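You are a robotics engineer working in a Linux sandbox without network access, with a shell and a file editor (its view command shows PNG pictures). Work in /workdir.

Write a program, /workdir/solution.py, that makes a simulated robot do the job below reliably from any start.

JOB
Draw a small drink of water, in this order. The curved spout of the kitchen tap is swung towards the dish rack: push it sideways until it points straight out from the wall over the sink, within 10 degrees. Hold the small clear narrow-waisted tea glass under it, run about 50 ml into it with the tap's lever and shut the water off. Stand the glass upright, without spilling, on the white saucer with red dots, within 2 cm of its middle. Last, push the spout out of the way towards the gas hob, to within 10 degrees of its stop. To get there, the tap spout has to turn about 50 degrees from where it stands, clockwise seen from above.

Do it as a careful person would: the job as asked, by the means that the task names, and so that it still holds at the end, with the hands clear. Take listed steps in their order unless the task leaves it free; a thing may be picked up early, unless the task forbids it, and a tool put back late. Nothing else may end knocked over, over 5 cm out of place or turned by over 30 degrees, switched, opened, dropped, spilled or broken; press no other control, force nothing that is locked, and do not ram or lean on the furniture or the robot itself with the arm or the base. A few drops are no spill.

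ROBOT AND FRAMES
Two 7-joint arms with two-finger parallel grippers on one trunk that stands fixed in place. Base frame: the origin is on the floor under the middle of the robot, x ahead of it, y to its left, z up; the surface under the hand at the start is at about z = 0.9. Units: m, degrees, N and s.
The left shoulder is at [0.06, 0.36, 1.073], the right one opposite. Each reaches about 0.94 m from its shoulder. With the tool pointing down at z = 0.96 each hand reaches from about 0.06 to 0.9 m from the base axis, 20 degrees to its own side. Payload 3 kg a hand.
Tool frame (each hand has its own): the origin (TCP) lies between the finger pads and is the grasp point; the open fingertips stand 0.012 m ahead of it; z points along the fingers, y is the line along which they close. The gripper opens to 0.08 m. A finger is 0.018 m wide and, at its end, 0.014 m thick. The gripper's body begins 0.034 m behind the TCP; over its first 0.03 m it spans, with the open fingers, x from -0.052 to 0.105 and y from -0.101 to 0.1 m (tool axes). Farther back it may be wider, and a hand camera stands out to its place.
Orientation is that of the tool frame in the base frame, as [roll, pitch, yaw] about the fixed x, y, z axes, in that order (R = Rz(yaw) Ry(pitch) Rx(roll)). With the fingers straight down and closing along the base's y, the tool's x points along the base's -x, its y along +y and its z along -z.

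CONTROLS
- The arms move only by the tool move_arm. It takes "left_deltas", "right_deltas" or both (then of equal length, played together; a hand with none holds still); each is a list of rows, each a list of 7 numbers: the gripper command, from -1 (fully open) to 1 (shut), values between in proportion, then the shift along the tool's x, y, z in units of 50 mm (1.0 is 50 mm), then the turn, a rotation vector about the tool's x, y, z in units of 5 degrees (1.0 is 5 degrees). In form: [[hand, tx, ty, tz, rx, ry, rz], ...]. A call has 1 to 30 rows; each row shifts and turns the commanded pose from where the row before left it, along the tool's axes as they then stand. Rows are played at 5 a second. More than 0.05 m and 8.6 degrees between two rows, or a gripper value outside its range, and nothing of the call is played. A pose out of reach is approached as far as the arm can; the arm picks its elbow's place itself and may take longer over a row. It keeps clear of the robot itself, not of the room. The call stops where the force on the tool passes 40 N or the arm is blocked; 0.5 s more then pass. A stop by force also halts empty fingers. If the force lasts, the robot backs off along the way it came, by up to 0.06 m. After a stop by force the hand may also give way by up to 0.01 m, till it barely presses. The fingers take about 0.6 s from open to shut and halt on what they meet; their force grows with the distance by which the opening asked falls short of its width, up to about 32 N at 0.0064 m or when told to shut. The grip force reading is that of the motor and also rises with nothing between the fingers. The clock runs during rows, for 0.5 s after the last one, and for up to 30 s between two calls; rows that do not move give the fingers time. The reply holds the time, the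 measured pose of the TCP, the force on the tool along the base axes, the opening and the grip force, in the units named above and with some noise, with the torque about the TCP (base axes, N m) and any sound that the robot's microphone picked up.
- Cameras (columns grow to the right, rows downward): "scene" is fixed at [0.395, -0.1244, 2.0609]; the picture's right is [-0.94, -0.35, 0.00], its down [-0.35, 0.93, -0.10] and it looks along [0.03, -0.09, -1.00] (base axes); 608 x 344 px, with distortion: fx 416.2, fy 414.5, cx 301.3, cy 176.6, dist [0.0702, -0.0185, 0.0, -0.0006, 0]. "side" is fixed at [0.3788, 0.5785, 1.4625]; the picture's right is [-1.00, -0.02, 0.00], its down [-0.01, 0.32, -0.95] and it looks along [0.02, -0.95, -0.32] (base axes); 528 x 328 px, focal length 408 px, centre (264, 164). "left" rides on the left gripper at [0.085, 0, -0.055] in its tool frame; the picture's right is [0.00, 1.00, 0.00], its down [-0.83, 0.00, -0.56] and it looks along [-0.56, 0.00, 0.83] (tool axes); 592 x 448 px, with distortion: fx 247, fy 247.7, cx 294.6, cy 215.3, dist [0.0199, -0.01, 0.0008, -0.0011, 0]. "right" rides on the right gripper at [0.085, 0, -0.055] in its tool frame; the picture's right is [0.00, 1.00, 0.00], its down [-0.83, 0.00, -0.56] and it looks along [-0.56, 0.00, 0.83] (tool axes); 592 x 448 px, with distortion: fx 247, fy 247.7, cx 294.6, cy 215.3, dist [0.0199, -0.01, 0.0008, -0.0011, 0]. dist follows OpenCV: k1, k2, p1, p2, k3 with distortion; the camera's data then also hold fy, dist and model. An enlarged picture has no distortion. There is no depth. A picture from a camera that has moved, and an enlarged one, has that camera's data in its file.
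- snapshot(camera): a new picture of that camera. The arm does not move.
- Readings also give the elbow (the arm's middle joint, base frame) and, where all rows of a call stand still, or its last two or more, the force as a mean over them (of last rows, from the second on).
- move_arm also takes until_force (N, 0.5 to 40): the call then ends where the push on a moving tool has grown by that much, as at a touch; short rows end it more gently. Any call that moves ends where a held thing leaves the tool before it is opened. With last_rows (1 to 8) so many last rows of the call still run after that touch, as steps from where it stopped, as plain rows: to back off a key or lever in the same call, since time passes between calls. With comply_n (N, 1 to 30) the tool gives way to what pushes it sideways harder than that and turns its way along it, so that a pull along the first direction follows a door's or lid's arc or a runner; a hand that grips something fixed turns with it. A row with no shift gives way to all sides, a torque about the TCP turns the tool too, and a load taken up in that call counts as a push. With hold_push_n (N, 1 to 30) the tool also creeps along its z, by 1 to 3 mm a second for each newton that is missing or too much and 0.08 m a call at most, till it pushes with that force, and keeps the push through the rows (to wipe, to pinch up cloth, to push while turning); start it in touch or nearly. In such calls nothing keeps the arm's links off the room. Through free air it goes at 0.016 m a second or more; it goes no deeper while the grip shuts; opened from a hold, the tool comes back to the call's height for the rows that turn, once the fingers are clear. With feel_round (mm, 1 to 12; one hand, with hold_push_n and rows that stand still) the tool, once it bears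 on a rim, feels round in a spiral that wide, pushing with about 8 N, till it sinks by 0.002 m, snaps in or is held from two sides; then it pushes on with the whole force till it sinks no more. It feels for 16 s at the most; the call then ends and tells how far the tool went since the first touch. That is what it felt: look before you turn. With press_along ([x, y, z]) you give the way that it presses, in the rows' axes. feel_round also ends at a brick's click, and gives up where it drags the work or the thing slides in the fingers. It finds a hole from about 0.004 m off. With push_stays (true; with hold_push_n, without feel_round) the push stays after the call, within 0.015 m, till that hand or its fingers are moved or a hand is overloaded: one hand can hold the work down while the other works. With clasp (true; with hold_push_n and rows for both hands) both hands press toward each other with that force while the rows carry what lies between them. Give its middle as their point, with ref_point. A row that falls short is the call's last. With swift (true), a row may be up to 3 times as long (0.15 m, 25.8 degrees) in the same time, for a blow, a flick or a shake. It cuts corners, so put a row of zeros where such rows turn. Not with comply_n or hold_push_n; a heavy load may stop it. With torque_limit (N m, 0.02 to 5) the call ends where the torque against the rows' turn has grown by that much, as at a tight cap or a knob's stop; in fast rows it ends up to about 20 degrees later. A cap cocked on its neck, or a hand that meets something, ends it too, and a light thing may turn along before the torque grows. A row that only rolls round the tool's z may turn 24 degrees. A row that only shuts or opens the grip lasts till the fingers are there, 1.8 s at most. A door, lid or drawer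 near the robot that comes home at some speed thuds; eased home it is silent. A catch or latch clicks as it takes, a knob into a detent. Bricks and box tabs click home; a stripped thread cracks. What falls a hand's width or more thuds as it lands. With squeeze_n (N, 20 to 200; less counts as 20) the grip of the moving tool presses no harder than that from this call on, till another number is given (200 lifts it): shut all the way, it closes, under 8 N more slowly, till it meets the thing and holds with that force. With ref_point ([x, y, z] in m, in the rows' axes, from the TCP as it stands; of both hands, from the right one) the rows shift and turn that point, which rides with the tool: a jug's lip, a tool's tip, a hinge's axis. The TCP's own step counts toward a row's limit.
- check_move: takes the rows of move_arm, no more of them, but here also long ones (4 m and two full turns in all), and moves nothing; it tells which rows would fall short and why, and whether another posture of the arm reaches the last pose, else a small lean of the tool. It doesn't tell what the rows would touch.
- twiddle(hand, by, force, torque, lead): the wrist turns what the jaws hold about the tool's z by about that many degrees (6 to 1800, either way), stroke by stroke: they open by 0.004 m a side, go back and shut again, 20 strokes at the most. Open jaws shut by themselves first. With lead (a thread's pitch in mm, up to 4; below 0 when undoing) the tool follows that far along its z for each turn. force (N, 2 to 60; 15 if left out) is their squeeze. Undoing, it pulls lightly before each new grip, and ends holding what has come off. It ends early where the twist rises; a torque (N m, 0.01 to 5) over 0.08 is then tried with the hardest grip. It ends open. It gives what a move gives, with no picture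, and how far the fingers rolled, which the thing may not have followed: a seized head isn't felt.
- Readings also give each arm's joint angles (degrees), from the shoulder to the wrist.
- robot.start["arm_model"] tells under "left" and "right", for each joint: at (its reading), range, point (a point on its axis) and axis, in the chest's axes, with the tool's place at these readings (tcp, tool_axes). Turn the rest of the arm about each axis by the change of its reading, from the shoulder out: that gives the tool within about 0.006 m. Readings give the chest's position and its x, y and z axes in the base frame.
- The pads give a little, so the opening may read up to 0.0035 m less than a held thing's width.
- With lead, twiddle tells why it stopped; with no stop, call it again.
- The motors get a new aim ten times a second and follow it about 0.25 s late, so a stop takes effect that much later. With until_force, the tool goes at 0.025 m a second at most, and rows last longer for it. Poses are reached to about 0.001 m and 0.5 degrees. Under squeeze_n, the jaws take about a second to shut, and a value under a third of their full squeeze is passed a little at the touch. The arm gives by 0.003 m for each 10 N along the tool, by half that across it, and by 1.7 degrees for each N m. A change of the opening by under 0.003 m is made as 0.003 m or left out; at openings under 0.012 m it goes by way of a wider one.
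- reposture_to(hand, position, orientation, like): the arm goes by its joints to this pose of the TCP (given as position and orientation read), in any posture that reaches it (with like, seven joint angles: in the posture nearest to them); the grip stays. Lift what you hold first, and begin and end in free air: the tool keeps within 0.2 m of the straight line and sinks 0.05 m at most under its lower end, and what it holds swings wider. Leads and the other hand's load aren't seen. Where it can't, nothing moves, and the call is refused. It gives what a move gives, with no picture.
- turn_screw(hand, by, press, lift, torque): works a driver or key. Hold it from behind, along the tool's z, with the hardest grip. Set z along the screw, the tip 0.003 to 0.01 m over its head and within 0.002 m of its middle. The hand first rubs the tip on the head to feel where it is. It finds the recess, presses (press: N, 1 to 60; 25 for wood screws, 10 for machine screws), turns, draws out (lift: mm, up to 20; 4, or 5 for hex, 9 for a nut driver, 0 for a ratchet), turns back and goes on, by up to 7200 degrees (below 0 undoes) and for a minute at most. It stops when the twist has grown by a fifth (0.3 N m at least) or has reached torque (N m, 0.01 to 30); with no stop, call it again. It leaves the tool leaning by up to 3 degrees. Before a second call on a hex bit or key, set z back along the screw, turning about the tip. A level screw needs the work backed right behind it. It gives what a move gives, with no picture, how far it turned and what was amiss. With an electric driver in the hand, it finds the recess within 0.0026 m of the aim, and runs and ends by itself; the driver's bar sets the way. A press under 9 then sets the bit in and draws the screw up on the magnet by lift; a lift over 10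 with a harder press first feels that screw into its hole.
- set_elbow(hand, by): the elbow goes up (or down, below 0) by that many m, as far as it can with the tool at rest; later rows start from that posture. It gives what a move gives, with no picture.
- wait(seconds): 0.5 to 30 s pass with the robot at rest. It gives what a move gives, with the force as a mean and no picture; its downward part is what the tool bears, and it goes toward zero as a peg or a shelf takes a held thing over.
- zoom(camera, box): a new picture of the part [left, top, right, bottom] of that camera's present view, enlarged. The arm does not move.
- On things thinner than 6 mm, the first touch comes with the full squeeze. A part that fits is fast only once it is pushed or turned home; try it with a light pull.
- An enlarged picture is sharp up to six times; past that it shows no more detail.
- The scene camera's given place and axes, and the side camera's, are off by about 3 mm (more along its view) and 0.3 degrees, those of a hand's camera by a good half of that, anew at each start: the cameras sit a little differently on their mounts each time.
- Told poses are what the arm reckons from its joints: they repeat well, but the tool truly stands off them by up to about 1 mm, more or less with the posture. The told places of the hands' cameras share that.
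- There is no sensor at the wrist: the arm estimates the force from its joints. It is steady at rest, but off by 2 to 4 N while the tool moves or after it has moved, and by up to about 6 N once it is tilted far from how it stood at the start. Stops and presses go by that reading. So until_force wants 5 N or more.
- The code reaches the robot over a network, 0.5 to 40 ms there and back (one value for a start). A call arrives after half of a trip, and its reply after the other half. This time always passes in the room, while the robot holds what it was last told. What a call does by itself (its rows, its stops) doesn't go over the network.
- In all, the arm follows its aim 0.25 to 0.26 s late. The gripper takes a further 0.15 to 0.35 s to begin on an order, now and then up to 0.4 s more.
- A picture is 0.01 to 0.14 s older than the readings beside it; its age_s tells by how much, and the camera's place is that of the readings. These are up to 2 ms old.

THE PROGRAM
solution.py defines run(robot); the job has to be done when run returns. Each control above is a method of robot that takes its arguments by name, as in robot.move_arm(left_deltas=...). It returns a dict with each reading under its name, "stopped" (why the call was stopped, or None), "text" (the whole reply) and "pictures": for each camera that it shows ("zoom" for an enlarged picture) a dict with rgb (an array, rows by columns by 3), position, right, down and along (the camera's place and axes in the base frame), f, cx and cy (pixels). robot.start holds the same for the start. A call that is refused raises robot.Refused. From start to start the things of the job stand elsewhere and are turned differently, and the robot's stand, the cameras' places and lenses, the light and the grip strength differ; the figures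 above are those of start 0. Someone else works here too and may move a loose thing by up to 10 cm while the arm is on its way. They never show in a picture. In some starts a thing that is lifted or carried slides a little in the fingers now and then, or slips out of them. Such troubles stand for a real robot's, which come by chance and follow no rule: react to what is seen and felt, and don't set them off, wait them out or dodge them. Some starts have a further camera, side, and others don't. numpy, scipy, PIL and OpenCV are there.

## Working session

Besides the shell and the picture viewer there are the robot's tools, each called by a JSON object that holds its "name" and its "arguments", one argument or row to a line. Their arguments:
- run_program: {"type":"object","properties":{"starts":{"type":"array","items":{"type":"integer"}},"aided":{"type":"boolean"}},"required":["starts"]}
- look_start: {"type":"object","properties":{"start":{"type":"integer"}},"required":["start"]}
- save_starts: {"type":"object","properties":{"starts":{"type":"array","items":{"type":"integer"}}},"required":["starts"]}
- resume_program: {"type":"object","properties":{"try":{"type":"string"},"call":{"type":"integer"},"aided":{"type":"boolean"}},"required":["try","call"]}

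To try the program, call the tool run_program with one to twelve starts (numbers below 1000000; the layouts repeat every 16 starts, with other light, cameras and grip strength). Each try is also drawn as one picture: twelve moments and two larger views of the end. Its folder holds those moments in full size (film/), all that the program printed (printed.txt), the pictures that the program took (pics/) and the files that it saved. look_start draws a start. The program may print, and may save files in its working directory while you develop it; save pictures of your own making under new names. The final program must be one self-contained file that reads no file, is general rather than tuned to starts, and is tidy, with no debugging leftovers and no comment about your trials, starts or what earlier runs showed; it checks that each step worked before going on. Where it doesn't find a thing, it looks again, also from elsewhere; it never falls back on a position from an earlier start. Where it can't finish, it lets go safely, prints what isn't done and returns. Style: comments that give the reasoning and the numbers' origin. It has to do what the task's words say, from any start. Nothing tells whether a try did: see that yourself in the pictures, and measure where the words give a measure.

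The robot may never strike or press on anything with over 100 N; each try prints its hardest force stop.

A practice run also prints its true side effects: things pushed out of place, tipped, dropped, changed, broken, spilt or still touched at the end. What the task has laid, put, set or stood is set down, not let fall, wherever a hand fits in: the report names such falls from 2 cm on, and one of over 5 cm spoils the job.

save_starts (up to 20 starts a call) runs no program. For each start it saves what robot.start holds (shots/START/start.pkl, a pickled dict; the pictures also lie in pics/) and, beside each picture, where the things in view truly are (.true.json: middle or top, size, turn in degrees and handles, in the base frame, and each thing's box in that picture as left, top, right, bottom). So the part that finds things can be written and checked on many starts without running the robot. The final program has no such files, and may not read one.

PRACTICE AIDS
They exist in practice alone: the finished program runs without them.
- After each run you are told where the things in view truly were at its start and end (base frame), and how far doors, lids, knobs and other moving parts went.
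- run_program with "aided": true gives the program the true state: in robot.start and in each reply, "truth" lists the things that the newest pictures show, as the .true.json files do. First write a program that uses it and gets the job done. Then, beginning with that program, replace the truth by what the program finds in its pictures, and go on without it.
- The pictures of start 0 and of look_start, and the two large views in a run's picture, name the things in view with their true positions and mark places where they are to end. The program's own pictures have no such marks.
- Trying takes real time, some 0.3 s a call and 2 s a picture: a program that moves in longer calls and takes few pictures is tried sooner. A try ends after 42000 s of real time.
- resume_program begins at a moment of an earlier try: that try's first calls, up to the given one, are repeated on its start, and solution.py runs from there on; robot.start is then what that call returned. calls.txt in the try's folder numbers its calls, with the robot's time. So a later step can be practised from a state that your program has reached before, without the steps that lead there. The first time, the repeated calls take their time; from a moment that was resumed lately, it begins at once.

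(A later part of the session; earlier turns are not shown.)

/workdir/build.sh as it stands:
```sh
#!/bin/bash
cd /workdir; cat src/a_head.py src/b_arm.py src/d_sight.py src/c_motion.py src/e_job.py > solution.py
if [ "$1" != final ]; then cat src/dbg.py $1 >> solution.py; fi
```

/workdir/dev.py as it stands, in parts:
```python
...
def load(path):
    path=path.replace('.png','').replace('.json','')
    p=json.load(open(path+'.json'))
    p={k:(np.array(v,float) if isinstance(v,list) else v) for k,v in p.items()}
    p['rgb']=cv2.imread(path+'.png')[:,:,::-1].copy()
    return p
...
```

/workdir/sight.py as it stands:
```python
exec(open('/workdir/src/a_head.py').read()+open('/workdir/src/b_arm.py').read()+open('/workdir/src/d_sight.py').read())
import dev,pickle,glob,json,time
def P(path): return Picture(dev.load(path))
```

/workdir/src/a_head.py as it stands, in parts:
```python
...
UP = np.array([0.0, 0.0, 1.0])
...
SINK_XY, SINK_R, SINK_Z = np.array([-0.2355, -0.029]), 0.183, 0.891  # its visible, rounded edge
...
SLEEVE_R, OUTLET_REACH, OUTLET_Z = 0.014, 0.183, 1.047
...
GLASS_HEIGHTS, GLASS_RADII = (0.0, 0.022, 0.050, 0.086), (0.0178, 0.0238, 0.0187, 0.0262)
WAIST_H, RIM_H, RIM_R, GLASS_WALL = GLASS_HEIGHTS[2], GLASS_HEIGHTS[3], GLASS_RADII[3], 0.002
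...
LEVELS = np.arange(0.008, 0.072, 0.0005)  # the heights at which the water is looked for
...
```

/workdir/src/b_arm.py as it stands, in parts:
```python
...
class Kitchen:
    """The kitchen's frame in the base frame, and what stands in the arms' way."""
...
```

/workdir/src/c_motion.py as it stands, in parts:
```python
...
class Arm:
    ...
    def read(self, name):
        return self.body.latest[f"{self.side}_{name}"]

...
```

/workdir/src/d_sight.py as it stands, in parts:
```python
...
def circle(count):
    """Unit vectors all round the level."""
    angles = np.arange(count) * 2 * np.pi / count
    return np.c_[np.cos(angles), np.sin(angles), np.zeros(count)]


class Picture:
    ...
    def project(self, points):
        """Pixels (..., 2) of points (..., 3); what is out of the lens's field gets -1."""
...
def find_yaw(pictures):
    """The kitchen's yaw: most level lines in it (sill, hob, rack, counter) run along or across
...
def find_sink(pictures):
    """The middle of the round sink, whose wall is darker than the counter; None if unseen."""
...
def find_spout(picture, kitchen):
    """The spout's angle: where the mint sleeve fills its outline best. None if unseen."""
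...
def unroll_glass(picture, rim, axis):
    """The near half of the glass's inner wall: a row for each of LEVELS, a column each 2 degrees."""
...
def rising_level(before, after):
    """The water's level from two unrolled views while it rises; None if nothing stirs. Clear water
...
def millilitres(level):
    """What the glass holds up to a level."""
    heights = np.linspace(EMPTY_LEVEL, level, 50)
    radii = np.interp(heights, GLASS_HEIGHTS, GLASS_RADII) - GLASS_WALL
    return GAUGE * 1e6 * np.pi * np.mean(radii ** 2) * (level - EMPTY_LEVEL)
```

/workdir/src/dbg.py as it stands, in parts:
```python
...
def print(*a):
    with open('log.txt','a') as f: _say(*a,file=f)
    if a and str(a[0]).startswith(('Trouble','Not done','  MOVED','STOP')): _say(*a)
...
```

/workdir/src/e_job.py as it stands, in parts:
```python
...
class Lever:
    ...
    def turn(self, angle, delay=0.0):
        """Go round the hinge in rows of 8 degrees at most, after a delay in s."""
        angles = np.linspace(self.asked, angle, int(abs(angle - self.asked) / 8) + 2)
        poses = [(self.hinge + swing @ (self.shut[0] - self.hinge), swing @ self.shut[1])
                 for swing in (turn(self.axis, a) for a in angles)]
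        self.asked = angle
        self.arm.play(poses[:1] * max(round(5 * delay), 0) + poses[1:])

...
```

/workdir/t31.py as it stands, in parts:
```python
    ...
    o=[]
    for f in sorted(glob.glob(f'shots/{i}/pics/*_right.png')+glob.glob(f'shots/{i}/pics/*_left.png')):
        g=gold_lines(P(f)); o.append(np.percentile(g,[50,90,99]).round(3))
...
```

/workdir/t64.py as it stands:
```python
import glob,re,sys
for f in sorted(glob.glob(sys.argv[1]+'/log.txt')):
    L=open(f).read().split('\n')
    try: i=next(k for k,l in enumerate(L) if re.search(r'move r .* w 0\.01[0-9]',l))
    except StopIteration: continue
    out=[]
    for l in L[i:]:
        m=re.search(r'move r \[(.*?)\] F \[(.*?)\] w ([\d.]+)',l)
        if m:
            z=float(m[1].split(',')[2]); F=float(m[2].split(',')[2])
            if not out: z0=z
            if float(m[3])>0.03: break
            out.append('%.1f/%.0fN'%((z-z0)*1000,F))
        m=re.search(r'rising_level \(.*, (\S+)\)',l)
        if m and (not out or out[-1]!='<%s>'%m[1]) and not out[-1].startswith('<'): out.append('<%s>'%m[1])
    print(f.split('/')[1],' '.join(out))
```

{"name": "run_program", "arguments": {
  "starts": [100,8,45,46],
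  "aided": true
}}

```text
start 100: the program ran to its end; ended at 195 s after 149 calls; force stops 0; side effects: none; picture: runs/031_start100/film.png
truly, at the start (base frame, m): tap spout middle [0.638, -0.224, 1.117], turned to 50.0 degrees (shut -35.0, open 50.0); tea glass middle [0.335, -0.478, 0.943], turned -122.0 degrees; tea saucer middle [0.321, -0.604, 0.908], turned 171.0 degrees; glass wall cupboard door middle [0.478, -0.371, 1.754], turned to 0.0 degrees (shut 0.0, open 92.0)
truly, at the end (base frame, m): tap spout middle [0.619, -0.099, 1.117], turned to -32.5 degrees (shut -35.0, open 50.0); tea glass middle [0.323, -0.605, 0.948], turned 178.0 degrees; tea saucer middle [0.321, -0.604, 0.908], turned 171.0 degrees; blue dish cloth middle [0.324, 0.167, 0.916], its own corners [[0.237, 0.197, 0.901], [0.285, 0.097, 0.902], [0.404, 0.079, 0.901], [0.364, 0.279, 0.924]], 51% lying open; silk posy in foam middle [0.69, 0.11, 1.026], turned -90.0 degrees; lace pot middle [0.69, 0.108, 0.963], turned -90.0 degrees; back right hob knob middle [0.64, 0.325, 0.97], turned to 0.0 degrees (shut 0.0, open 160.0); kitchen tap lever middle [0.644, -0.221, 0.967], turned to -0.0 degrees (shut 0.0, open 48.0); soap pump middle [0.7, -0.305, 1.06], slid to -0.0 (shut 0.0, open 0.014)
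truly, parts that move: tap spout turns from -35 (shut) to 50 (open) degrees: 50 at the start, -32.5 to 50 on the way, -32.5 at the end; glass wall cupboard door turns from 0 (shut) to 92 (open) degrees: 0 at the start, 0 to 0 on the way, 0 at the end; hob spark button slides from 0 (shut) to 3 (open) mm: -0 at the start, -0 to -0 on the way, -0 at the end; front left hob knob turns from 0 (shut) to 160 (open) degrees: 0 at the start, 0 to 0 on the way, 0 at the end; back left hob knob turns from 0 (shut) to 160 (open) degrees: 0 at the start, 0 to 0 on the way, 0 at the end; front right hob knob turns from 0 (shut) to 160 (open) degrees: 0 at the start, 0 to 0 on the way, 0 at the end; back right hob knob turns from 0 (shut) to 160 (open) degrees: 0 at the start, 0 to 0 on the way, 0 at the end; soap pump slides from 0 (shut) to 14 (open) mm: -0 at the start, -0 to -0 on the way, -0 at the end

start 8: the program ran to its end; ended at 180 s after 137 calls; force stops 0; side effects: none; picture: runs/031_start8/film.png
truly, at the start (base frame, m): tap spout middle [0.688, -0.273, 1.117], turned to 50.0 degrees (shut -35.0, open 50.0); tea glass middle [0.329, -0.559, 0.943], turned -7.0 degrees; tea saucer middle [0.37, -0.413, 0.908], turned 91.0 degrees; glass wall cupboard door middle [0.528, -0.421, 1.754], turned to 0.0 degrees (shut 0.0, open 92.0); blue dish cloth middle [0.374, 0.117, 0.916], its own corners [[0.287, 0.147, 0.901], [0.335, 0.047, 0.902], [0.454, 0.029, 0.901], [0.414, 0.229, 0.924]], 51% lying open
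truly, at the end (base frame, m): tap spout middle [0.668, -0.15, 1.117], turned to -31.1 degrees (shut -35.0, open 50.0); tea glass middle [0.371, -0.417, 0.948], turned 54.0 degrees; tea saucer middle [0.37, -0.413, 0.908], turned 91.0 degrees; blue dish cloth middle [0.374, 0.117, 0.916], its own corners [[0.287, 0.147, 0.901], [0.335, 0.047, 0.902], [0.454, 0.029, 0.901], [0.414, 0.229, 0.924]], 51% lying open; front right hob knob middle [0.605, 0.275, 0.97], turned to 0.0 degrees (shut 0.0, open 160.0); silk posy in foam middle [0.74, 0.06, 1.026], turned -90.0 degrees; lace pot middle [0.74, 0.058, 0.963], turned -90.0 degrees; back right hob knob middle [0.69, 0.275, 0.97], turned to 0.0 degrees (shut 0.0, open 160.0); kitchen tap lever middle [0.694, -0.27, 0.967], turned to -0.0 degrees (shut 0.0, open 48.0); steel soup pot lid middle [0.455, 0.455, 1.089], turned -90.0 degrees; steel soup pot middle [0.455, 0.455, 1.027], turned -90.0 degrees; soap pump middle [0.75, -0.355, 1.06], slid to -0.0 (shut 0.0, open 0.014); hob drawer middle [0.476, 0.279, 0.764], slid to 0.0 (shut 0.0, open 0.379)
truly, parts that move: tap spout turns from -35 (shut) to 50 (open) degrees: 50 at the start, -31.1 to 50 on the way, -31.1 at the end; glass wall cupboard door turns from 0 (shut) to 92 (open) degrees: 0 at the start, 0 to 0 on the way, 0 at the end; front left hob knob turns from 0 (shut) to 160 (open) degrees: 0 at the start, 0 to 0 on the way, 0 at the end; hob spark button slides from 0 (shut) to 3 (open) mm: -0 at the start, -0 to -0 on the way, -0 at the end; back left hob knob turns from 0 (shut) to 160 (open) degrees: 0 at the start, 0 to 0 on the way, 0 at the end; front right hob knob turns from 0 (shut) to 160 (open) degrees: 0 at the start, 0 to 0 on the way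, 0 at the end; back right hob knob turns from 0 (shut) to 160 (open) degrees: 0 at the start, 0 to 0 on the way, 0 at the end; hob drawer slides from 0 (shut) to 379 (open) mm: 0 at the start, 0 to 0 on the way, 0 at the end
  MOVED #34 pass_to_left right [7. 1. 3.] tilt 10

start 45: the program ran to its end; ended at 181 s after 141 calls; force stops 0; side effects: none; picture: runs/031_start45/film.png
truly, at the start (base frame, m): tap spout middle [0.738, -0.223, 1.117], turned to 50.0 degrees (shut -35.0, open 50.0); tea glass middle [0.479, -0.438, 0.943], turned 112.0 degrees; tea saucer middle [0.409, -0.67, 0.908], turned 21.0 degrees; serving spoon middle [0.63, -0.571, 1.005], turned 119.0 degrees; glass wall cupboard door middle [0.578, -0.371, 1.754], turned to 0.0 degrees (shut 0.0, open 92.0); serving spoon middle [0.674, -0.574, 1.009], turned 34.0 degrees
truly, at the end (base frame, m): tap spout middle [0.719, -0.099, 1.117], turned to -31.9 degrees (shut -35.0, open 50.0); tea glass middle [0.404, -0.671, 0.948], turned 142.0 degrees; tea saucer middle [0.409, -0.67, 0.908], turned 21.0 degrees; front left hob knob middle [0.485, 0.325, 0.97], turned to 0.0 degrees (shut 0.0, open 160.0); silk posy in foam middle [0.79, 0.11, 1.026], turned -90.0 degrees; lace pot middle [0.79, 0.108, 0.963], turned -90.0 degrees; back right hob knob middle [0.74, 0.325, 0.97], turned to 0.0 degrees (shut 0.0, open 160.0); steel soup pot lid middle [0.505, 0.505, 1.089], turned -90.0 degrees; kitchen tap lever middle [0.744, -0.22, 0.967], turned to -0.0 degrees (shut 0.0, open 48.0); steel soup pot middle [0.505, 0.505, 1.027], turned -90.0 degrees; soap pump middle [0.8, -0.305, 1.06], slid to -0.0 (shut 0.0, open 0.014); hob drawer middle [0.526, 0.329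, 0.764], slid to 0.0 (shut 0.0, open 0.379)
truly, parts that move: tap spout turns from -35 (shut) to 50 (open) degrees: 50 at the start, -31.9 to 50 on the way, -31.9 at the end; glass wall cupboard door turns from 0 (shut) to 92 (open) degrees: 0 at the start, 0 to 0 on the way, 0 at the end; front left hob knob turns from 0 (shut) to 160 (open) degrees: 0 at the start, 0 to 0 on the way, 0 at the end; hob spark button slides from 0 (shut) to 3 (open) mm: -0 at the start, -0 to -0 on the way, -0 at the end; back left hob knob turns from 0 (shut) to 160 (open) degrees: 0 at the start, 0 to 0 on the way, 0 at the end; front right hob knob turns from 0 (shut) to 160 (open) degrees: 0 at the start, 0 to 0 on the way, 0 at the end; back right hob knob turns from 0 (shut) to 160 (open) degrees: 0 at the start, 0 to 0 on the way, 0 at the end; hob drawer slides from 0 (shut) to 379 (open) mm: 0 at the start, 0 to 0 on the way, 0 at the end

start 46: the program ran to its end; ended at 199 s after 143 calls; force stops 0; side effects: none; picture: runs/031_start46/film.png
truly, at the start (base frame, m): tap spout middle [0.788, -0.174, 1.117], turned to 50.0 degrees (shut -35.0, open 50.0); tea glass middle [0.426, -0.524, 0.943], turned -36.0 degrees; tea saucer middle [0.41, -0.278, 0.908], turned -141.0 degrees; serving spoon middle [0.68, -0.521, 1.005], turned 119.0 degrees; serving spoon middle [0.723, -0.524, 1.009], turned 34.0 degrees; serving spoon middle [0.701, -0.556, 1.003], turned -82.0 degrees; glass wall cupboard door middle [0.628, -0.321, 1.754], turned to 0.0 degrees (shut 0.0, open 92.0); cutlery cup middle [0.7, -0.535, 0.967], turned -90.0 degrees; jar of pepper paste middle [0.73, -0.4, 0.95], turned -94.0 degrees
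truly, at the end (base frame, m): tap spout middle [0.767, -0.052, 1.117], turned to -30.0 degrees (shut -35.0, open 50.0); tea glass middle [0.415, -0.275, 0.948], turned 74.0 degrees; tea saucer middle [0.41, -0.278, 0.908], turned -141.0 degrees; blue dish cloth middle [0.474, 0.217, 0.916], its own corners [[0.387, 0.247, 0.901], [0.435, 0.147, 0.902], [0.554, 0.129, 0.901], [0.514, 0.329, 0.924]], 51% lying open; front right hob knob middle [0.705, 0.375, 0.97], turned to 0.0 degrees (shut 0.0, open 160.0); silk posy in foam middle [0.84, 0.16, 1.026], turned -90.0 degrees; lace pot middle [0.84, 0.158, 0.963], turned -90.0 degrees; back right hob knob middle [0.79, 0.375, 0.97], turned to 0.0 degrees (shut 0.0, open 160.0); kitchen tap lever middle [0.794, -0.171, 0.967], turned to -0.0 degrees (shut 0.0, open 48.0); steel soup pot lid middle [0.555, 0.555, 1.089], turned -90.0 degrees; steel soup pot middle [0.555, 0.555, 1.027], turned -90.0 degrees; soap pump middle [0.85, -0.255, 1.06], slid to -0.0 (shut 0.0, open 0.014); hob drawer middle [0.576, 0.379, 0.764], slid to 0.0 (shut 0.0, open 0.379)
truly, parts that move: tap spout turns from -35 (shut) to 50 (open) degrees: 50 at the start, -30 to 50 on the way, -30 at the end; glass wall cupboard door turns from 0 (shut) to 92 (open) degrees: 0 at the start, 0 to 0 on the way, 0 at the end; hob spark button slides from 0 (shut) to 3 (open) mm: -0 at the start, -0 to -0 on the way, -0 at the end; front left hob knob turns from 0 (shut) to 160 (open) degrees: 0 at the start, 0 to 0 on the way, 0 at the end; back left hob knob turns from 0 (shut) to 160 (open) degrees: 0 at the start, 0 to 0 on the way, 0 at the end; front right hob knob turns from 0 (shut) to 160 (open) degrees: 0 at the start, 0 to 0 on the way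, 0 at the end; back right hob knob turns from 0 (shut) to 160 (open) degrees: 0 at the start, 0 to 0 on the way, 0 at the end; soap pump slides from 0 (shut) to 14 (open) mm: -0 at the start, -0 to -0 on the way, -0 at the end
STOP deviates #10 [-58.   1.  62. 128.  -2.  36. -27.]
  MOVED #24 pick_glass free [-48. -23.   0.] tilt 0
  MOVED #25 pick_glass free [-32. -13.   0.] tilt 0
```

```bash
cd /workdir && python3 t64.py 'runs/031*'; for s in 100 8 45 46; do grep -E "rising_level" runs/031_start$s/log.txt | sed 's/ *rising_level //; s/ 0.00$//' | tr '\n' ' '; echo; done; cat rec.py; cat runs/029_start101/pics/0[6-9]*_left.json | head -c 700
```

```text
031_start100 0.0/-0N -1.4/3N -1.6/6N 3.2/-5N <4.0> -1.7/-0N -1.9/5N <-0.0>
031_start45 0.0/-0N -1.1/4N -1.2/5N 3.8/-2N <3.8> -1.2/3N -1.3/7N <-0.0>
031_start46 0.0/3N -0.1/10N 4.1/1N 5.8/-2N <4.4> -0.2/6N -0.3/9N <-0.0>
031_start8 0.0/2N -1.0/7N -1.2/10N 3.2/-1N 4.7/-0N <4.3> -1.1/5N -1.3/10N <-0.0>
(93.6, 0.016, 5.1, 4.0) (94.6, 0.0205, 10.3, 4.0) (95.7, 0.0255, 16.4, 4.0) (96.7, 0.029, 20.5, 4.0) (97.8, 0.0325, 24.3, 4.1) (98.8, 0.036, 27.8, 4.1) (99.9, 0.04, 31.6, 4.1) (101.0, 0.044, 35.1, 4.1) (102.0, 0.0475, 38.0, 4.1) (103.1, 0.0515, 41.0, 4.1) (104.1, 0.0565, 45.2, 4.1) (108.9, None, None, -0.0) 
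(93.9, 0.019, 8.5, 4.3) (95.0, 0.0265, 17.6, 4.4) (96.1, 0.0295, 21.0, 4.4) (97.2, 0.033, 24.8, 4.4) (98.3, 0.039, 30.7, 4.4) (99.4, 0.044, 35.1, 4.6) (100.5, 0.0655, 53.9, 4.6) (106.0, None, None, -0.0) 
(89.6, 0.014, 3.0, 3.8) (90.6, 0.0185, 7.9, 3.8) (91.6, 0.0225, 12.8, 3.8) (92.7, 0.027, 18.2, 3.8) (93.7, 0.0295, 21.0, 3.8) (94.7, 0.033, 24.8, 3.8) (95.7, 0.036, 27.8, 3.9) (96.8, 0.04, 31.6, 3.9) (97.8, 0.0435, 34.7, 3.9) (98.8, 0.049, 39.1, 3.9) (99.9, 0.0515, 41.0, 3.9) (105.2, None, None, -0.0) 
(113.8, 0.018, 7.3, 4.4) (114.8, 0.024, 14.6, 4.4) (115.8, 0.028, 19.3, 4.4) (116.9, 0.0325, 24.3, 4.5) (117.9, 0.0365, 28.3, 4.5) (119.0, 0.0415, 33.0, 4.5) (120.0, 0.048, 38.3, 4.5) (121.1, 0.0515, 41.0, 4.5) (126.1, None, None, -0.0) 
from sight import *
import os
def records(pat,f):
    for d in sorted(glob.glob(pat)):
        if not os.path.exists(d+'/sight.jsonl'): continue
        idx={}
        for j in glob.glob(d+'/pics/*.json'):
            if 'true' in j: continue
            c=json.load(open(j)); idx.setdefault(json.dumps([c['position'],c.get('age_s')]),[]).append(j[:-5]+'.png')
        for l in open(d+'/sight.jsonl'):
            r=json.loads(l)
            if r['f']!=f: continue
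            path=idx.get(json.dumps(r['key']))
            if path is None: continue
            if len(path)>1:
                if 'sum' not in r: continue
                path.sort(key=lambda f:abs(int(cv2.imread(f).sum())-r['sum']))
            path=path[0]
            p=P(path); p.place=np.array(r['place']); r['args']=[np.array(a) for a in r['args']]
            yield path,p,r
{"position": [0.5757, -0.0337, 0.9111], "right": [0.9959, -0.0902, -0.0038], "down": [0.0406, 0.41, 0.9112], "along": [-0.0807, -0.9076, 0.412], "f": 247.0, "cx": 294.6, "cy": 215.3, "fy": 247.7, "dist": [0.0199, -0.01, 0.0008, -0.0011, 0], "model": "radial", "age_s": 0.045}{"position": [0.5758, -0.0336, 0.9111], "right": [0.9959, -0.09, -0.0038], "down": [0.0406, 0.41, 0.9112], "along": [-0.0805, -0.9076, 0.412], "f": 247.0, "cx": 294.6, "cy": 215.3, "fy": 247.7, "dist": [0.0199, -0.01, 0.0008, -0.0011, 0], "model": "radial", "age_s": 0.017}{"position": [0.5758, -0.0336, 0.9111], "right": [0.9959, -0.09, -0.0038], "down": [0.0405, 0.41, 0.9112], "along": [-0.0805, -0.9076, 0.412], "f": 247.
```

```bash
cd /workdir && cat sight.py | head -30; cat > t65.py <<'E'
from sight import *
import sys,os
tiles=[]
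for d in sorted(glob.glob(sys.argv[1])):
    L=sorted(glob.glob(d+'/pics/*_left.png'))
    pos=[np.array(json.load(open(f[:-4]+'.json'))['position']) for f in L]
    fill=[f for f,p in zip(L,pos) if np.linalg.norm(p-pos[-1])<0.003]
    a,b=P(fill[0]),P(fill[-1])
    # tool axes from the camera's
    A=np.array([[0,1,0],[-0.83,0,-0.56],[-0.56,0,0.83]]); A/=np.linalg.norm(A,axis=1,keepdims=True)
    R=b.axes.T@A; tcp=b.place-R@[0.085,0,-0.055]
    rim=np.r_[tcp[:2],OUTLET_Z-0.025]
    lv=rising_level(unroll_glass(a,rim,UP),unroll_glass(b,rim,UP))
    # spout at filling: the glass's place against the pivot, and the sleeve in the last right picture before filling
    s0=[P(d+'/pics/000_%s.png'%s) for s in('left','right')]
    sink,yaw=find_sink(s0),find_yaw(s0); k=Kitchen(sink-turn(UP,yaw)[:2,:2]@SINK_XY,yaw)
    n=int(os.path.basename(fill[0])[:3]); Rr=[f for f in sorted(glob.glob(d+'/pics/*_right.png')) if int(os.path.basename(f)[:3])<n]
    sp=[find_spout(P(f),k) for f in Rr[1:]]
    print(os.path.basename(d),len(fill),'level',lv and round(lv,4),'ml',lv and round(millilitres(lv),1),'spout',[None if s is None else round(s) for s in sp])
    im=np.uint8(np.clip(b.rgb*130,0,255))[...,::-1].copy()
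    h=0.0625
    for u in b.project(rim+(h-RIM_H)*UP+np.interp(h,GLASS_HEIGHTS,GLASS_RADII)*circle(24)): cv2.circle(im,tuple(np.int32(u+.5).tolist()),0,(255,0,0))
    im=cv2.resize(im[130:430,195:395],None,fx=1.25,fy=1.25); cv2.putText(im,os.path.basename(d),(3,14),0,0.5,(0,255,255)); tiles.append(im)
while len(tiles)%4: tiles.append(tiles[0]*0)
cv2.imwrite('v/m.png',np.vstack([np.hstack(tiles[i:i+4]) for i in range(0,len(tiles),4)]))
E
python3 t65.py 'runs/029*'; python3 t65.py 'runs/031*'; python3 t65.py 'runs/029*' >/dev/null
```

```text
exec(open('/workdir/src/a_head.py').read()+open('/workdir/src/b_arm.py').read()+open('/workdir/src/d_sight.py').read())
import dev,pickle,glob,json,time
def P(path): return Picture(dev.load(path))
029_start100 8 level None ml None spout [50, 0, None, None, None, None, None, None, None, None, -2]
029_start101 14 level 0.0555 ml 44.3 spout [49, 1, None, None, None, None, None, None, None, 1, 0]
029_start102 10 level None ml None spout [51, 1, None, None, None, None, None, None, None, None, None, None, None, 0]
029_start103 9 level None ml None spout [49, 0, None, None, None, None, None, None, None, None, -2]
029_start104 11 level None ml None spout [49, 0, None, None, None, None, None, None, None, None, None, None, None, -3]
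029_start105 15 level None ml None spout [49, 0, None, None, None, None, None, None, None, None, 0]
029_start106 12 level None ml None spout [50, 1, None, None, None, None, None, None, None, None, 0]
029_start107 14 level 0.0415 ml 33.0 spout [50, 0, None, None, None, None, None, None, None, None, 1, -1]
031_start100 14 level None ml None spout [50, 1, None, None, None, None, None, None, None, None, -2]
031_start45 14 level None ml None spout [51, 1, None, None, None, None, None, None, None, 2, -1]
031_start46 11 level 0.0235 ml 14.0 spout [51, 1, None, None, None, None, None, None, None, None, None, None, 1]
031_start8 10 level None ml None spout [50, 1, None, None, None, None, None, None, None, 0, -1]
```

View /workdir/v/m.png

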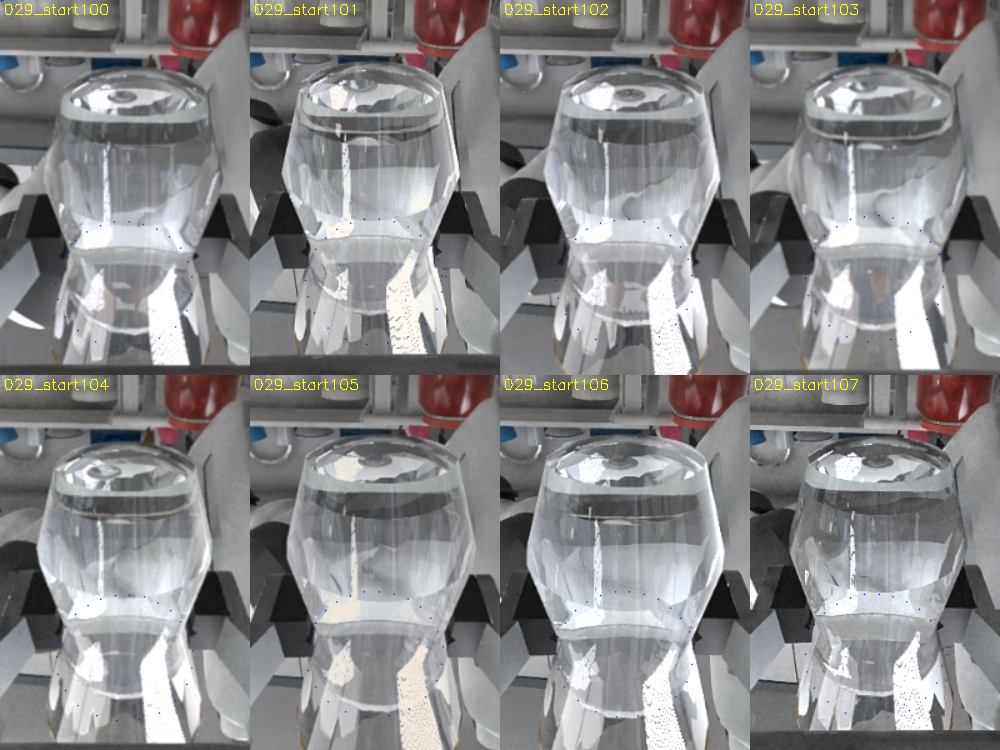

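```bash
cd /workdir && sed -i 's/a,b=P(fill\[0\]),P(fill\[-1\])/a,b=P(fill[-3]),P(fill[-1])/; s/\[None if s is None else round(s) for s in sp\]/[round(s) for s in sp if s is not None]/' t65.py && python3 t65.py 'runs/029*'; python3 t65.py 'runs/031*'; python3 t65.py 'runs/028*'
```

```text
029_start100 8 level None ml None spout [50, 0, -2]
029_start101 14 level 0.0555 ml 44.3 spout [49, 1, 1, 0]
029_start102 10 level 0.0605 ml 48.8 spout [51, 1, 0]
029_start103 9 level 0.0615 ml 49.8 spout [49, 0, -2]
029_start104 11 level 0.0585 ml 47.0 spout [49, 0, -3]
029_start105 15 level 0.0595 ml 47.9 spout [49, 0, 0]
029_start106 12 level 0.061 ml 49.3 spout [50, 1, 0]
029_start107 14 level 0.0585 ml 47.0 spout [50, 0, 1, -1]
031_start100 14 level 0.059 ml 47.4 spout [50, 1, -2]
031_start45 14 level 0.062 ml 50.3 spout [51, 1, 2, -1]
031_start46 11 level 0.0565 ml 45.2 spout [51, 1, 1]
031_start8 10 level None ml None spout [50, 1, 0, -1]
028_start31 12 level 0.0545 ml 43.4 spout [50, 0, -1]
028_start32 11 level 0.061 ml 49.3 spout [50, 1, 0]
028_start43 11 level 0.059 ml 47.4 spout [49, 0, -2]
028_start44 15 level 0.0125 ml 1.4 spout [50, 0, -1]
028_start45 10 level 0.0635 ml 51.8 spout [50, 0, 0]
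028_start46 18 level 0.0605 ml 48.8 spout [51, 1, 0]
```

```bash
cd /workdir && python3 - <<'E'
s=open('t65.py').read()
s=s.replace("    # spout at filling","""    U=unroll_glass(b,rim,UP).mean(2); U0=unroll_glass(P(fill[0]),rim,UP).mean(2)
    def ridge(U): return np.percentile(U-cv2.GaussianBlur(U,(1,0),sigmaX=0.1,sigmaY=3) if 0 else U-cv2.blur(U,(1,9)),50,axis=1)
    r=ridge(U); r[LEVELS<0.045]=0; edge=LEVELS[r.argmax()]
    # spout at filling""")
s=s.replace("'spout',","'edge',round(edge,4),round(millilitres(edge),1),'%.2f'%r.max(),'spout',")
open('t65.py','w').write(s)
E
python3 t65.py 'runs/029*'; python3 t65.py 'runs/031*'; python3 t65.py 'runs/028*'
```

```text
029_start100 8 level None ml None edge 0.07 59.0 0.04 spout [50, 0, -2]
029_start101 14 level 0.0555 ml 44.3 edge 0.0555 44.3 0.05 spout [49, 1, 1, 0]
029_start102 10 level 0.0605 ml 48.8 edge 0.054 43.0 0.07 spout [51, 1, 0]
029_start103 9 level 0.0615 ml 49.8 edge 0.061 49.3 0.04 spout [49, 0, -2]
029_start104 11 level 0.0585 ml 47.0 edge 0.058 46.5 0.09 spout [49, 0, -3]
029_start105 15 level 0.0595 ml 47.9 edge 0.0625 50.8 0.04 spout [49, 0, 0]
029_start106 12 level 0.061 ml 49.3 edge 0.0645 52.9 0.10 spout [50, 1, 0]
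029_start107 14 level 0.0585 ml 47.0 edge 0.0575 46.0 0.06 spout [50, 0, 1, -1]
031_start100 14 level 0.059 ml 47.4 edge 0.059 47.4 0.04 spout [50, 1, -2]
031_start45 14 level 0.062 ml 50.3 edge 0.0645 52.9 0.07 spout [51, 1, 2, -1]
031_start46 11 level 0.0565 ml 45.2 edge 0.0605 48.8 0.06 spout [51, 1, 1]
031_start8 10 level None ml None edge 0.052 41.4 0.03 spout [50, 1, 0, -1]
028_start31 12 level 0.0545 ml 43.4 edge 0.052 41.4 0.05 spout [50, 0, -1]
028_start32 11 level 0.061 ml 49.3 edge 0.063 51.3 0.06 spout [50, 1, 0]
028_start43 11 level 0.059 ml 47.4 edge 0.052 41.4 0.03 spout [49, 0, -2]
028_start44 15 level 0.0125 ml 1.4 edge 0.063 51.3 0.03 spout [50, 0, -1]
028_start45 10 level 0.0635 ml 51.8 edge 0.066 54.5 0.05 spout [50, 0, 0]
028_start46 18 level 0.0605 ml 48.8 edge 0.06 48.4 0.14 spout [51, 1, 0]
```

```bash
cd /workdir && cat > t65.py <<'E'
from sight import *
import sys,os
def outline(p,foot):
    v=foot-p.place; v[2]=0; D=np.linalg.norm(v); v/=D; s=np.cross(UP,v)
    H=np.linspace(0.002,0.04,30); pts=[]
    for sg in(-1,1):
        r=np.interp(H,GLASS_HEIGHTS,GLASS_RADII); dr=np.gradient(r,H)
        # tangent points of a cone's side, seen from the camera
        c=np.clip((r-dr*(foot[2]+H-p.place[2]))/D,-1,1)
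        pts.append(foot+H[:,None]*UP+r[:,None]*(-c[:,None]*v+sg*np.sqrt(1-c*c)[:,None]*s))
    a=np.radians(np.linspace(-60,60,30))[:,None]
    pts.append(foot+GLASS_RADII[0]*(np.cos(a)*v+np.sin(a)*s))
    return p.project(np.array(pts))
def fit(p,foot0):
    g=cv2.GaussianBlur(p.grey,(0,0),0.9); gy,gx=np.gradient(g); best=(-1,)
    def sc(f):
        u=outline(p,f).astype(np.float32); t=np.gradient(u,axis=1); t/=np.linalg.norm(t,axis=2,keepdims=True)
        d=np.abs(cv2.remap(gx,u,None,1)*t[...,1]-cv2.remap(gy,u,None,1)*t[...,0])
        return np.sqrt(d).mean()
    f=foot0
    for st,n in((0.001,8),(0.0003,3)):
        C=[f+st*np.array(o) for o in product(range(-n,n+1),range(-n,n+1),range(-min(n,5),min(n,5)+1))]
        f=max(C,key=sc)
    return f
tiles=[]
for d in sorted(sum((glob.glob(a) for a in sys.argv[1:]),[])):
    L=sorted(glob.glob(d+'/pics/*_left.png'))
    pos=[np.array(json.load(open(f[:-4]+'.json'))['position']) for f in L]
    fill=[f for f,p in zip(L,pos) if np.linalg.norm(p-pos[-1])<0.003]
    a,b=P(fill[-3]),P(fill[-1])
    A=np.array([[0,1,0],[-0.83,0,-0.56],[-0.56,0,0.83]]); A/=np.linalg.norm(A,axis=1,keepdims=True)
    R=b.axes.T@A; tcp=b.place-R@[0.085,0,-0.055]
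    foot=fit(b,np.r_[tcp[:2],OUTLET_Z-0.025-RIM_H]); rim=foot+RIM_H*UP
    ch=np.median(np.abs(unroll_glass(a,rim,UP)-unroll_glass(b,rim,UP)).mean(2),axis=1)
    lv=rising_level(unroll_glass(a,rim,UP),unroll_glass(b,rim,UP))
    U=unroll_glass(b,rim,UP).mean(2); r=np.median(U-cv2.blur(U,(1,9)),axis=1); r[LEVELS<0.055]=0; edge=LEVELS[r.argmax()]
    s0=[P(d+'/pics/000_%s.png'%s) for s in('left','right')]
    sink,yaw=find_sink(s0),find_yaw(s0); k=Kitchen(sink-turn(UP,yaw)[:2,:2]@SINK_XY,yaw)
    n=int(os.path.basename(fill[0])[:3]); Rr=[f for f in sorted(glob.glob(d+'/pics/*_right.png')) if int(os.path.basename(f)[:3])<n]
    sp=[s for s in (find_spout(P(f),k) for f in Rr[1:]) if s is not None]
    tr=''
    if os.path.exists(d+'/sight.jsonl'):
        u=[r for r in map(json.loads,open(d+'/sight.jsonl')) if r['f']=='unroll_glass'][-1]
        tr='fit-program %s fit-truth %s'%(np.round((rim-u['args'][0])*1000,1),np.round((rim-u['glass']['centre']-0.0425*UP)*1000,1))
    print(os.path.basename(d),'ml by change',lv and round(millilitres(lv)),'by edge',round(millilitres(edge)),'spout %.1f'%sp[-1],tr)
    im=np.uint8(np.clip(b.rgb*130,0,255))[...,::-1].copy()
    for u in outline(b,foot)[:,::4].reshape(-1,2): cv2.circle(im,tuple(np.int32(u+.5).tolist()),0,(0,0,255))
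    h=0.0625
    for u in b.project(rim+(h-RIM_H)*UP+(np.interp(h,GLASS_HEIGHTS,GLASS_RADII)-GLASS_WALL)*circle(20)): cv2.circle(im,tuple(np.int32(u+.5).tolist()),1,(255,0,0),-1)
    im=cv2.resize(im[160:430,195:395],None,fx=1.25,fy=1.25); cv2.putText(im,os.path.basename(d),(3,14),0,0.5,(0,255,255)); tiles.append(im)
while len(tiles)%4: tiles.append(tiles[0]*0)
cv2.imwrite('v/m.png',np.vstack([np.hstack(tiles[i:i+4]) for i in range(0,len(tiles),4)]))
E
python3 t65.py 'runs/031*' 'runs/029*'
```

```text
029_start100 ml by change 22 by edge 50 spout -1.8 
029_start101 ml by change 47 by edge 48 spout -0.1 
029_start102 ml by change 47 by edge 50 spout 0.1 
029_start103 ml by change None by edge 49 spout -2.0 
029_start104 ml by change 50 by edge 49 spout -2.6 
029_start105 ml by change 50 by edge 51 spout -0.5 
029_start106 ml by change 49 by edge 49 spout 0.4 
029_start107 ml by change 49 by edge 49 spout -1.0 
031_start100 ml by change 45 by edge 49 spout -1.5 fit-program [ 0.  -2.7  3.4] fit-truth [ 2.7 -0.7  2.5]
031_start45 ml by change 47 by edge 47 spout -0.6 fit-program [ 0.5 -1.5  0.7] fit-truth [2.9 2.4 0.9]
031_start46 ml by change 46 by edge 48 spout 0.8 fit-program [-0.7 -3.7  3.6] fit-truth [-3.1 -2.9  3.2]
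031_start8 ml by change None by edge 45 spout -1.1 fit-program [-0.6 -0.1 -0. ] fit-truth [ 0.9  2.4 -0.2]
```

View /workdir/v/m.png

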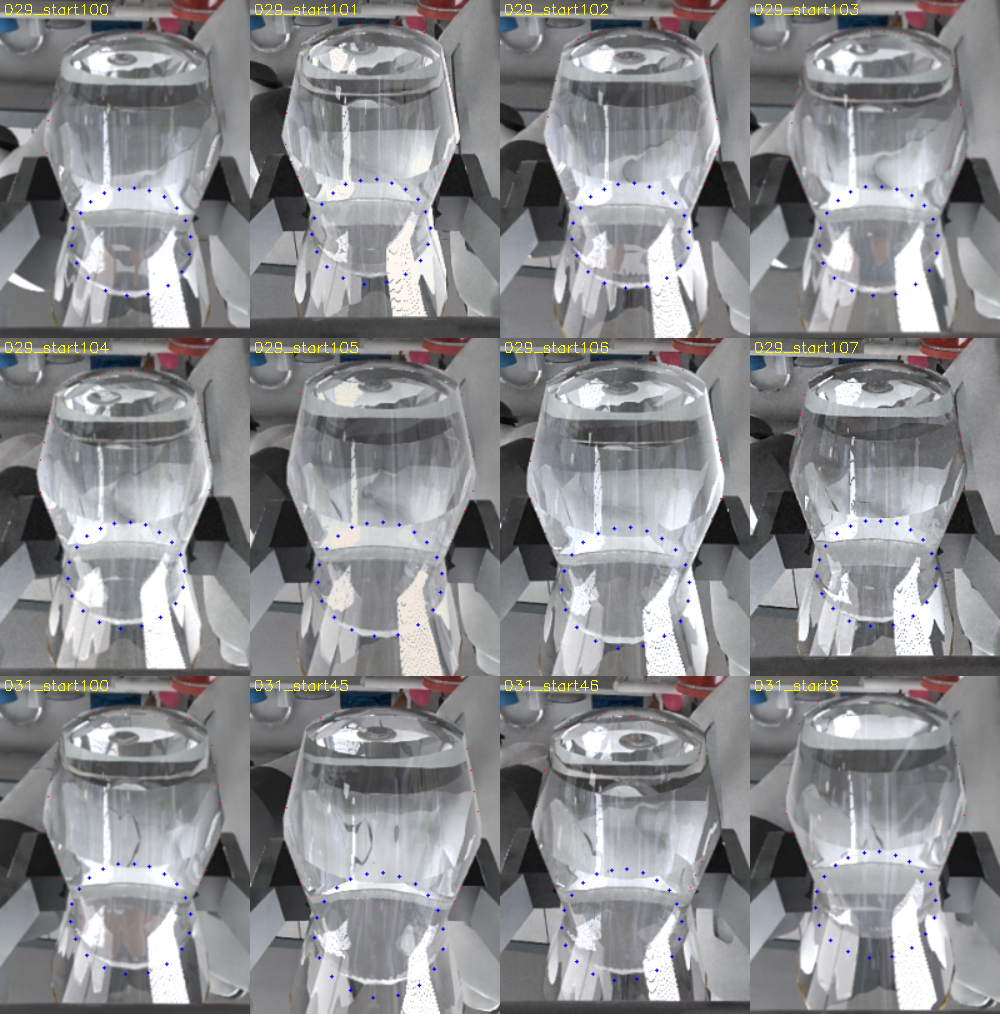

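```bash
cd /workdir && ./build.sh final && wc -l solution.py && tail -3 solution.py
```

```text
1264 solution.py
        job.let_go()
    except (Failed, robot.Refused) as trouble:
        print(f"The glass is still in the hand, as it would fall if let go: {trouble}.")
```

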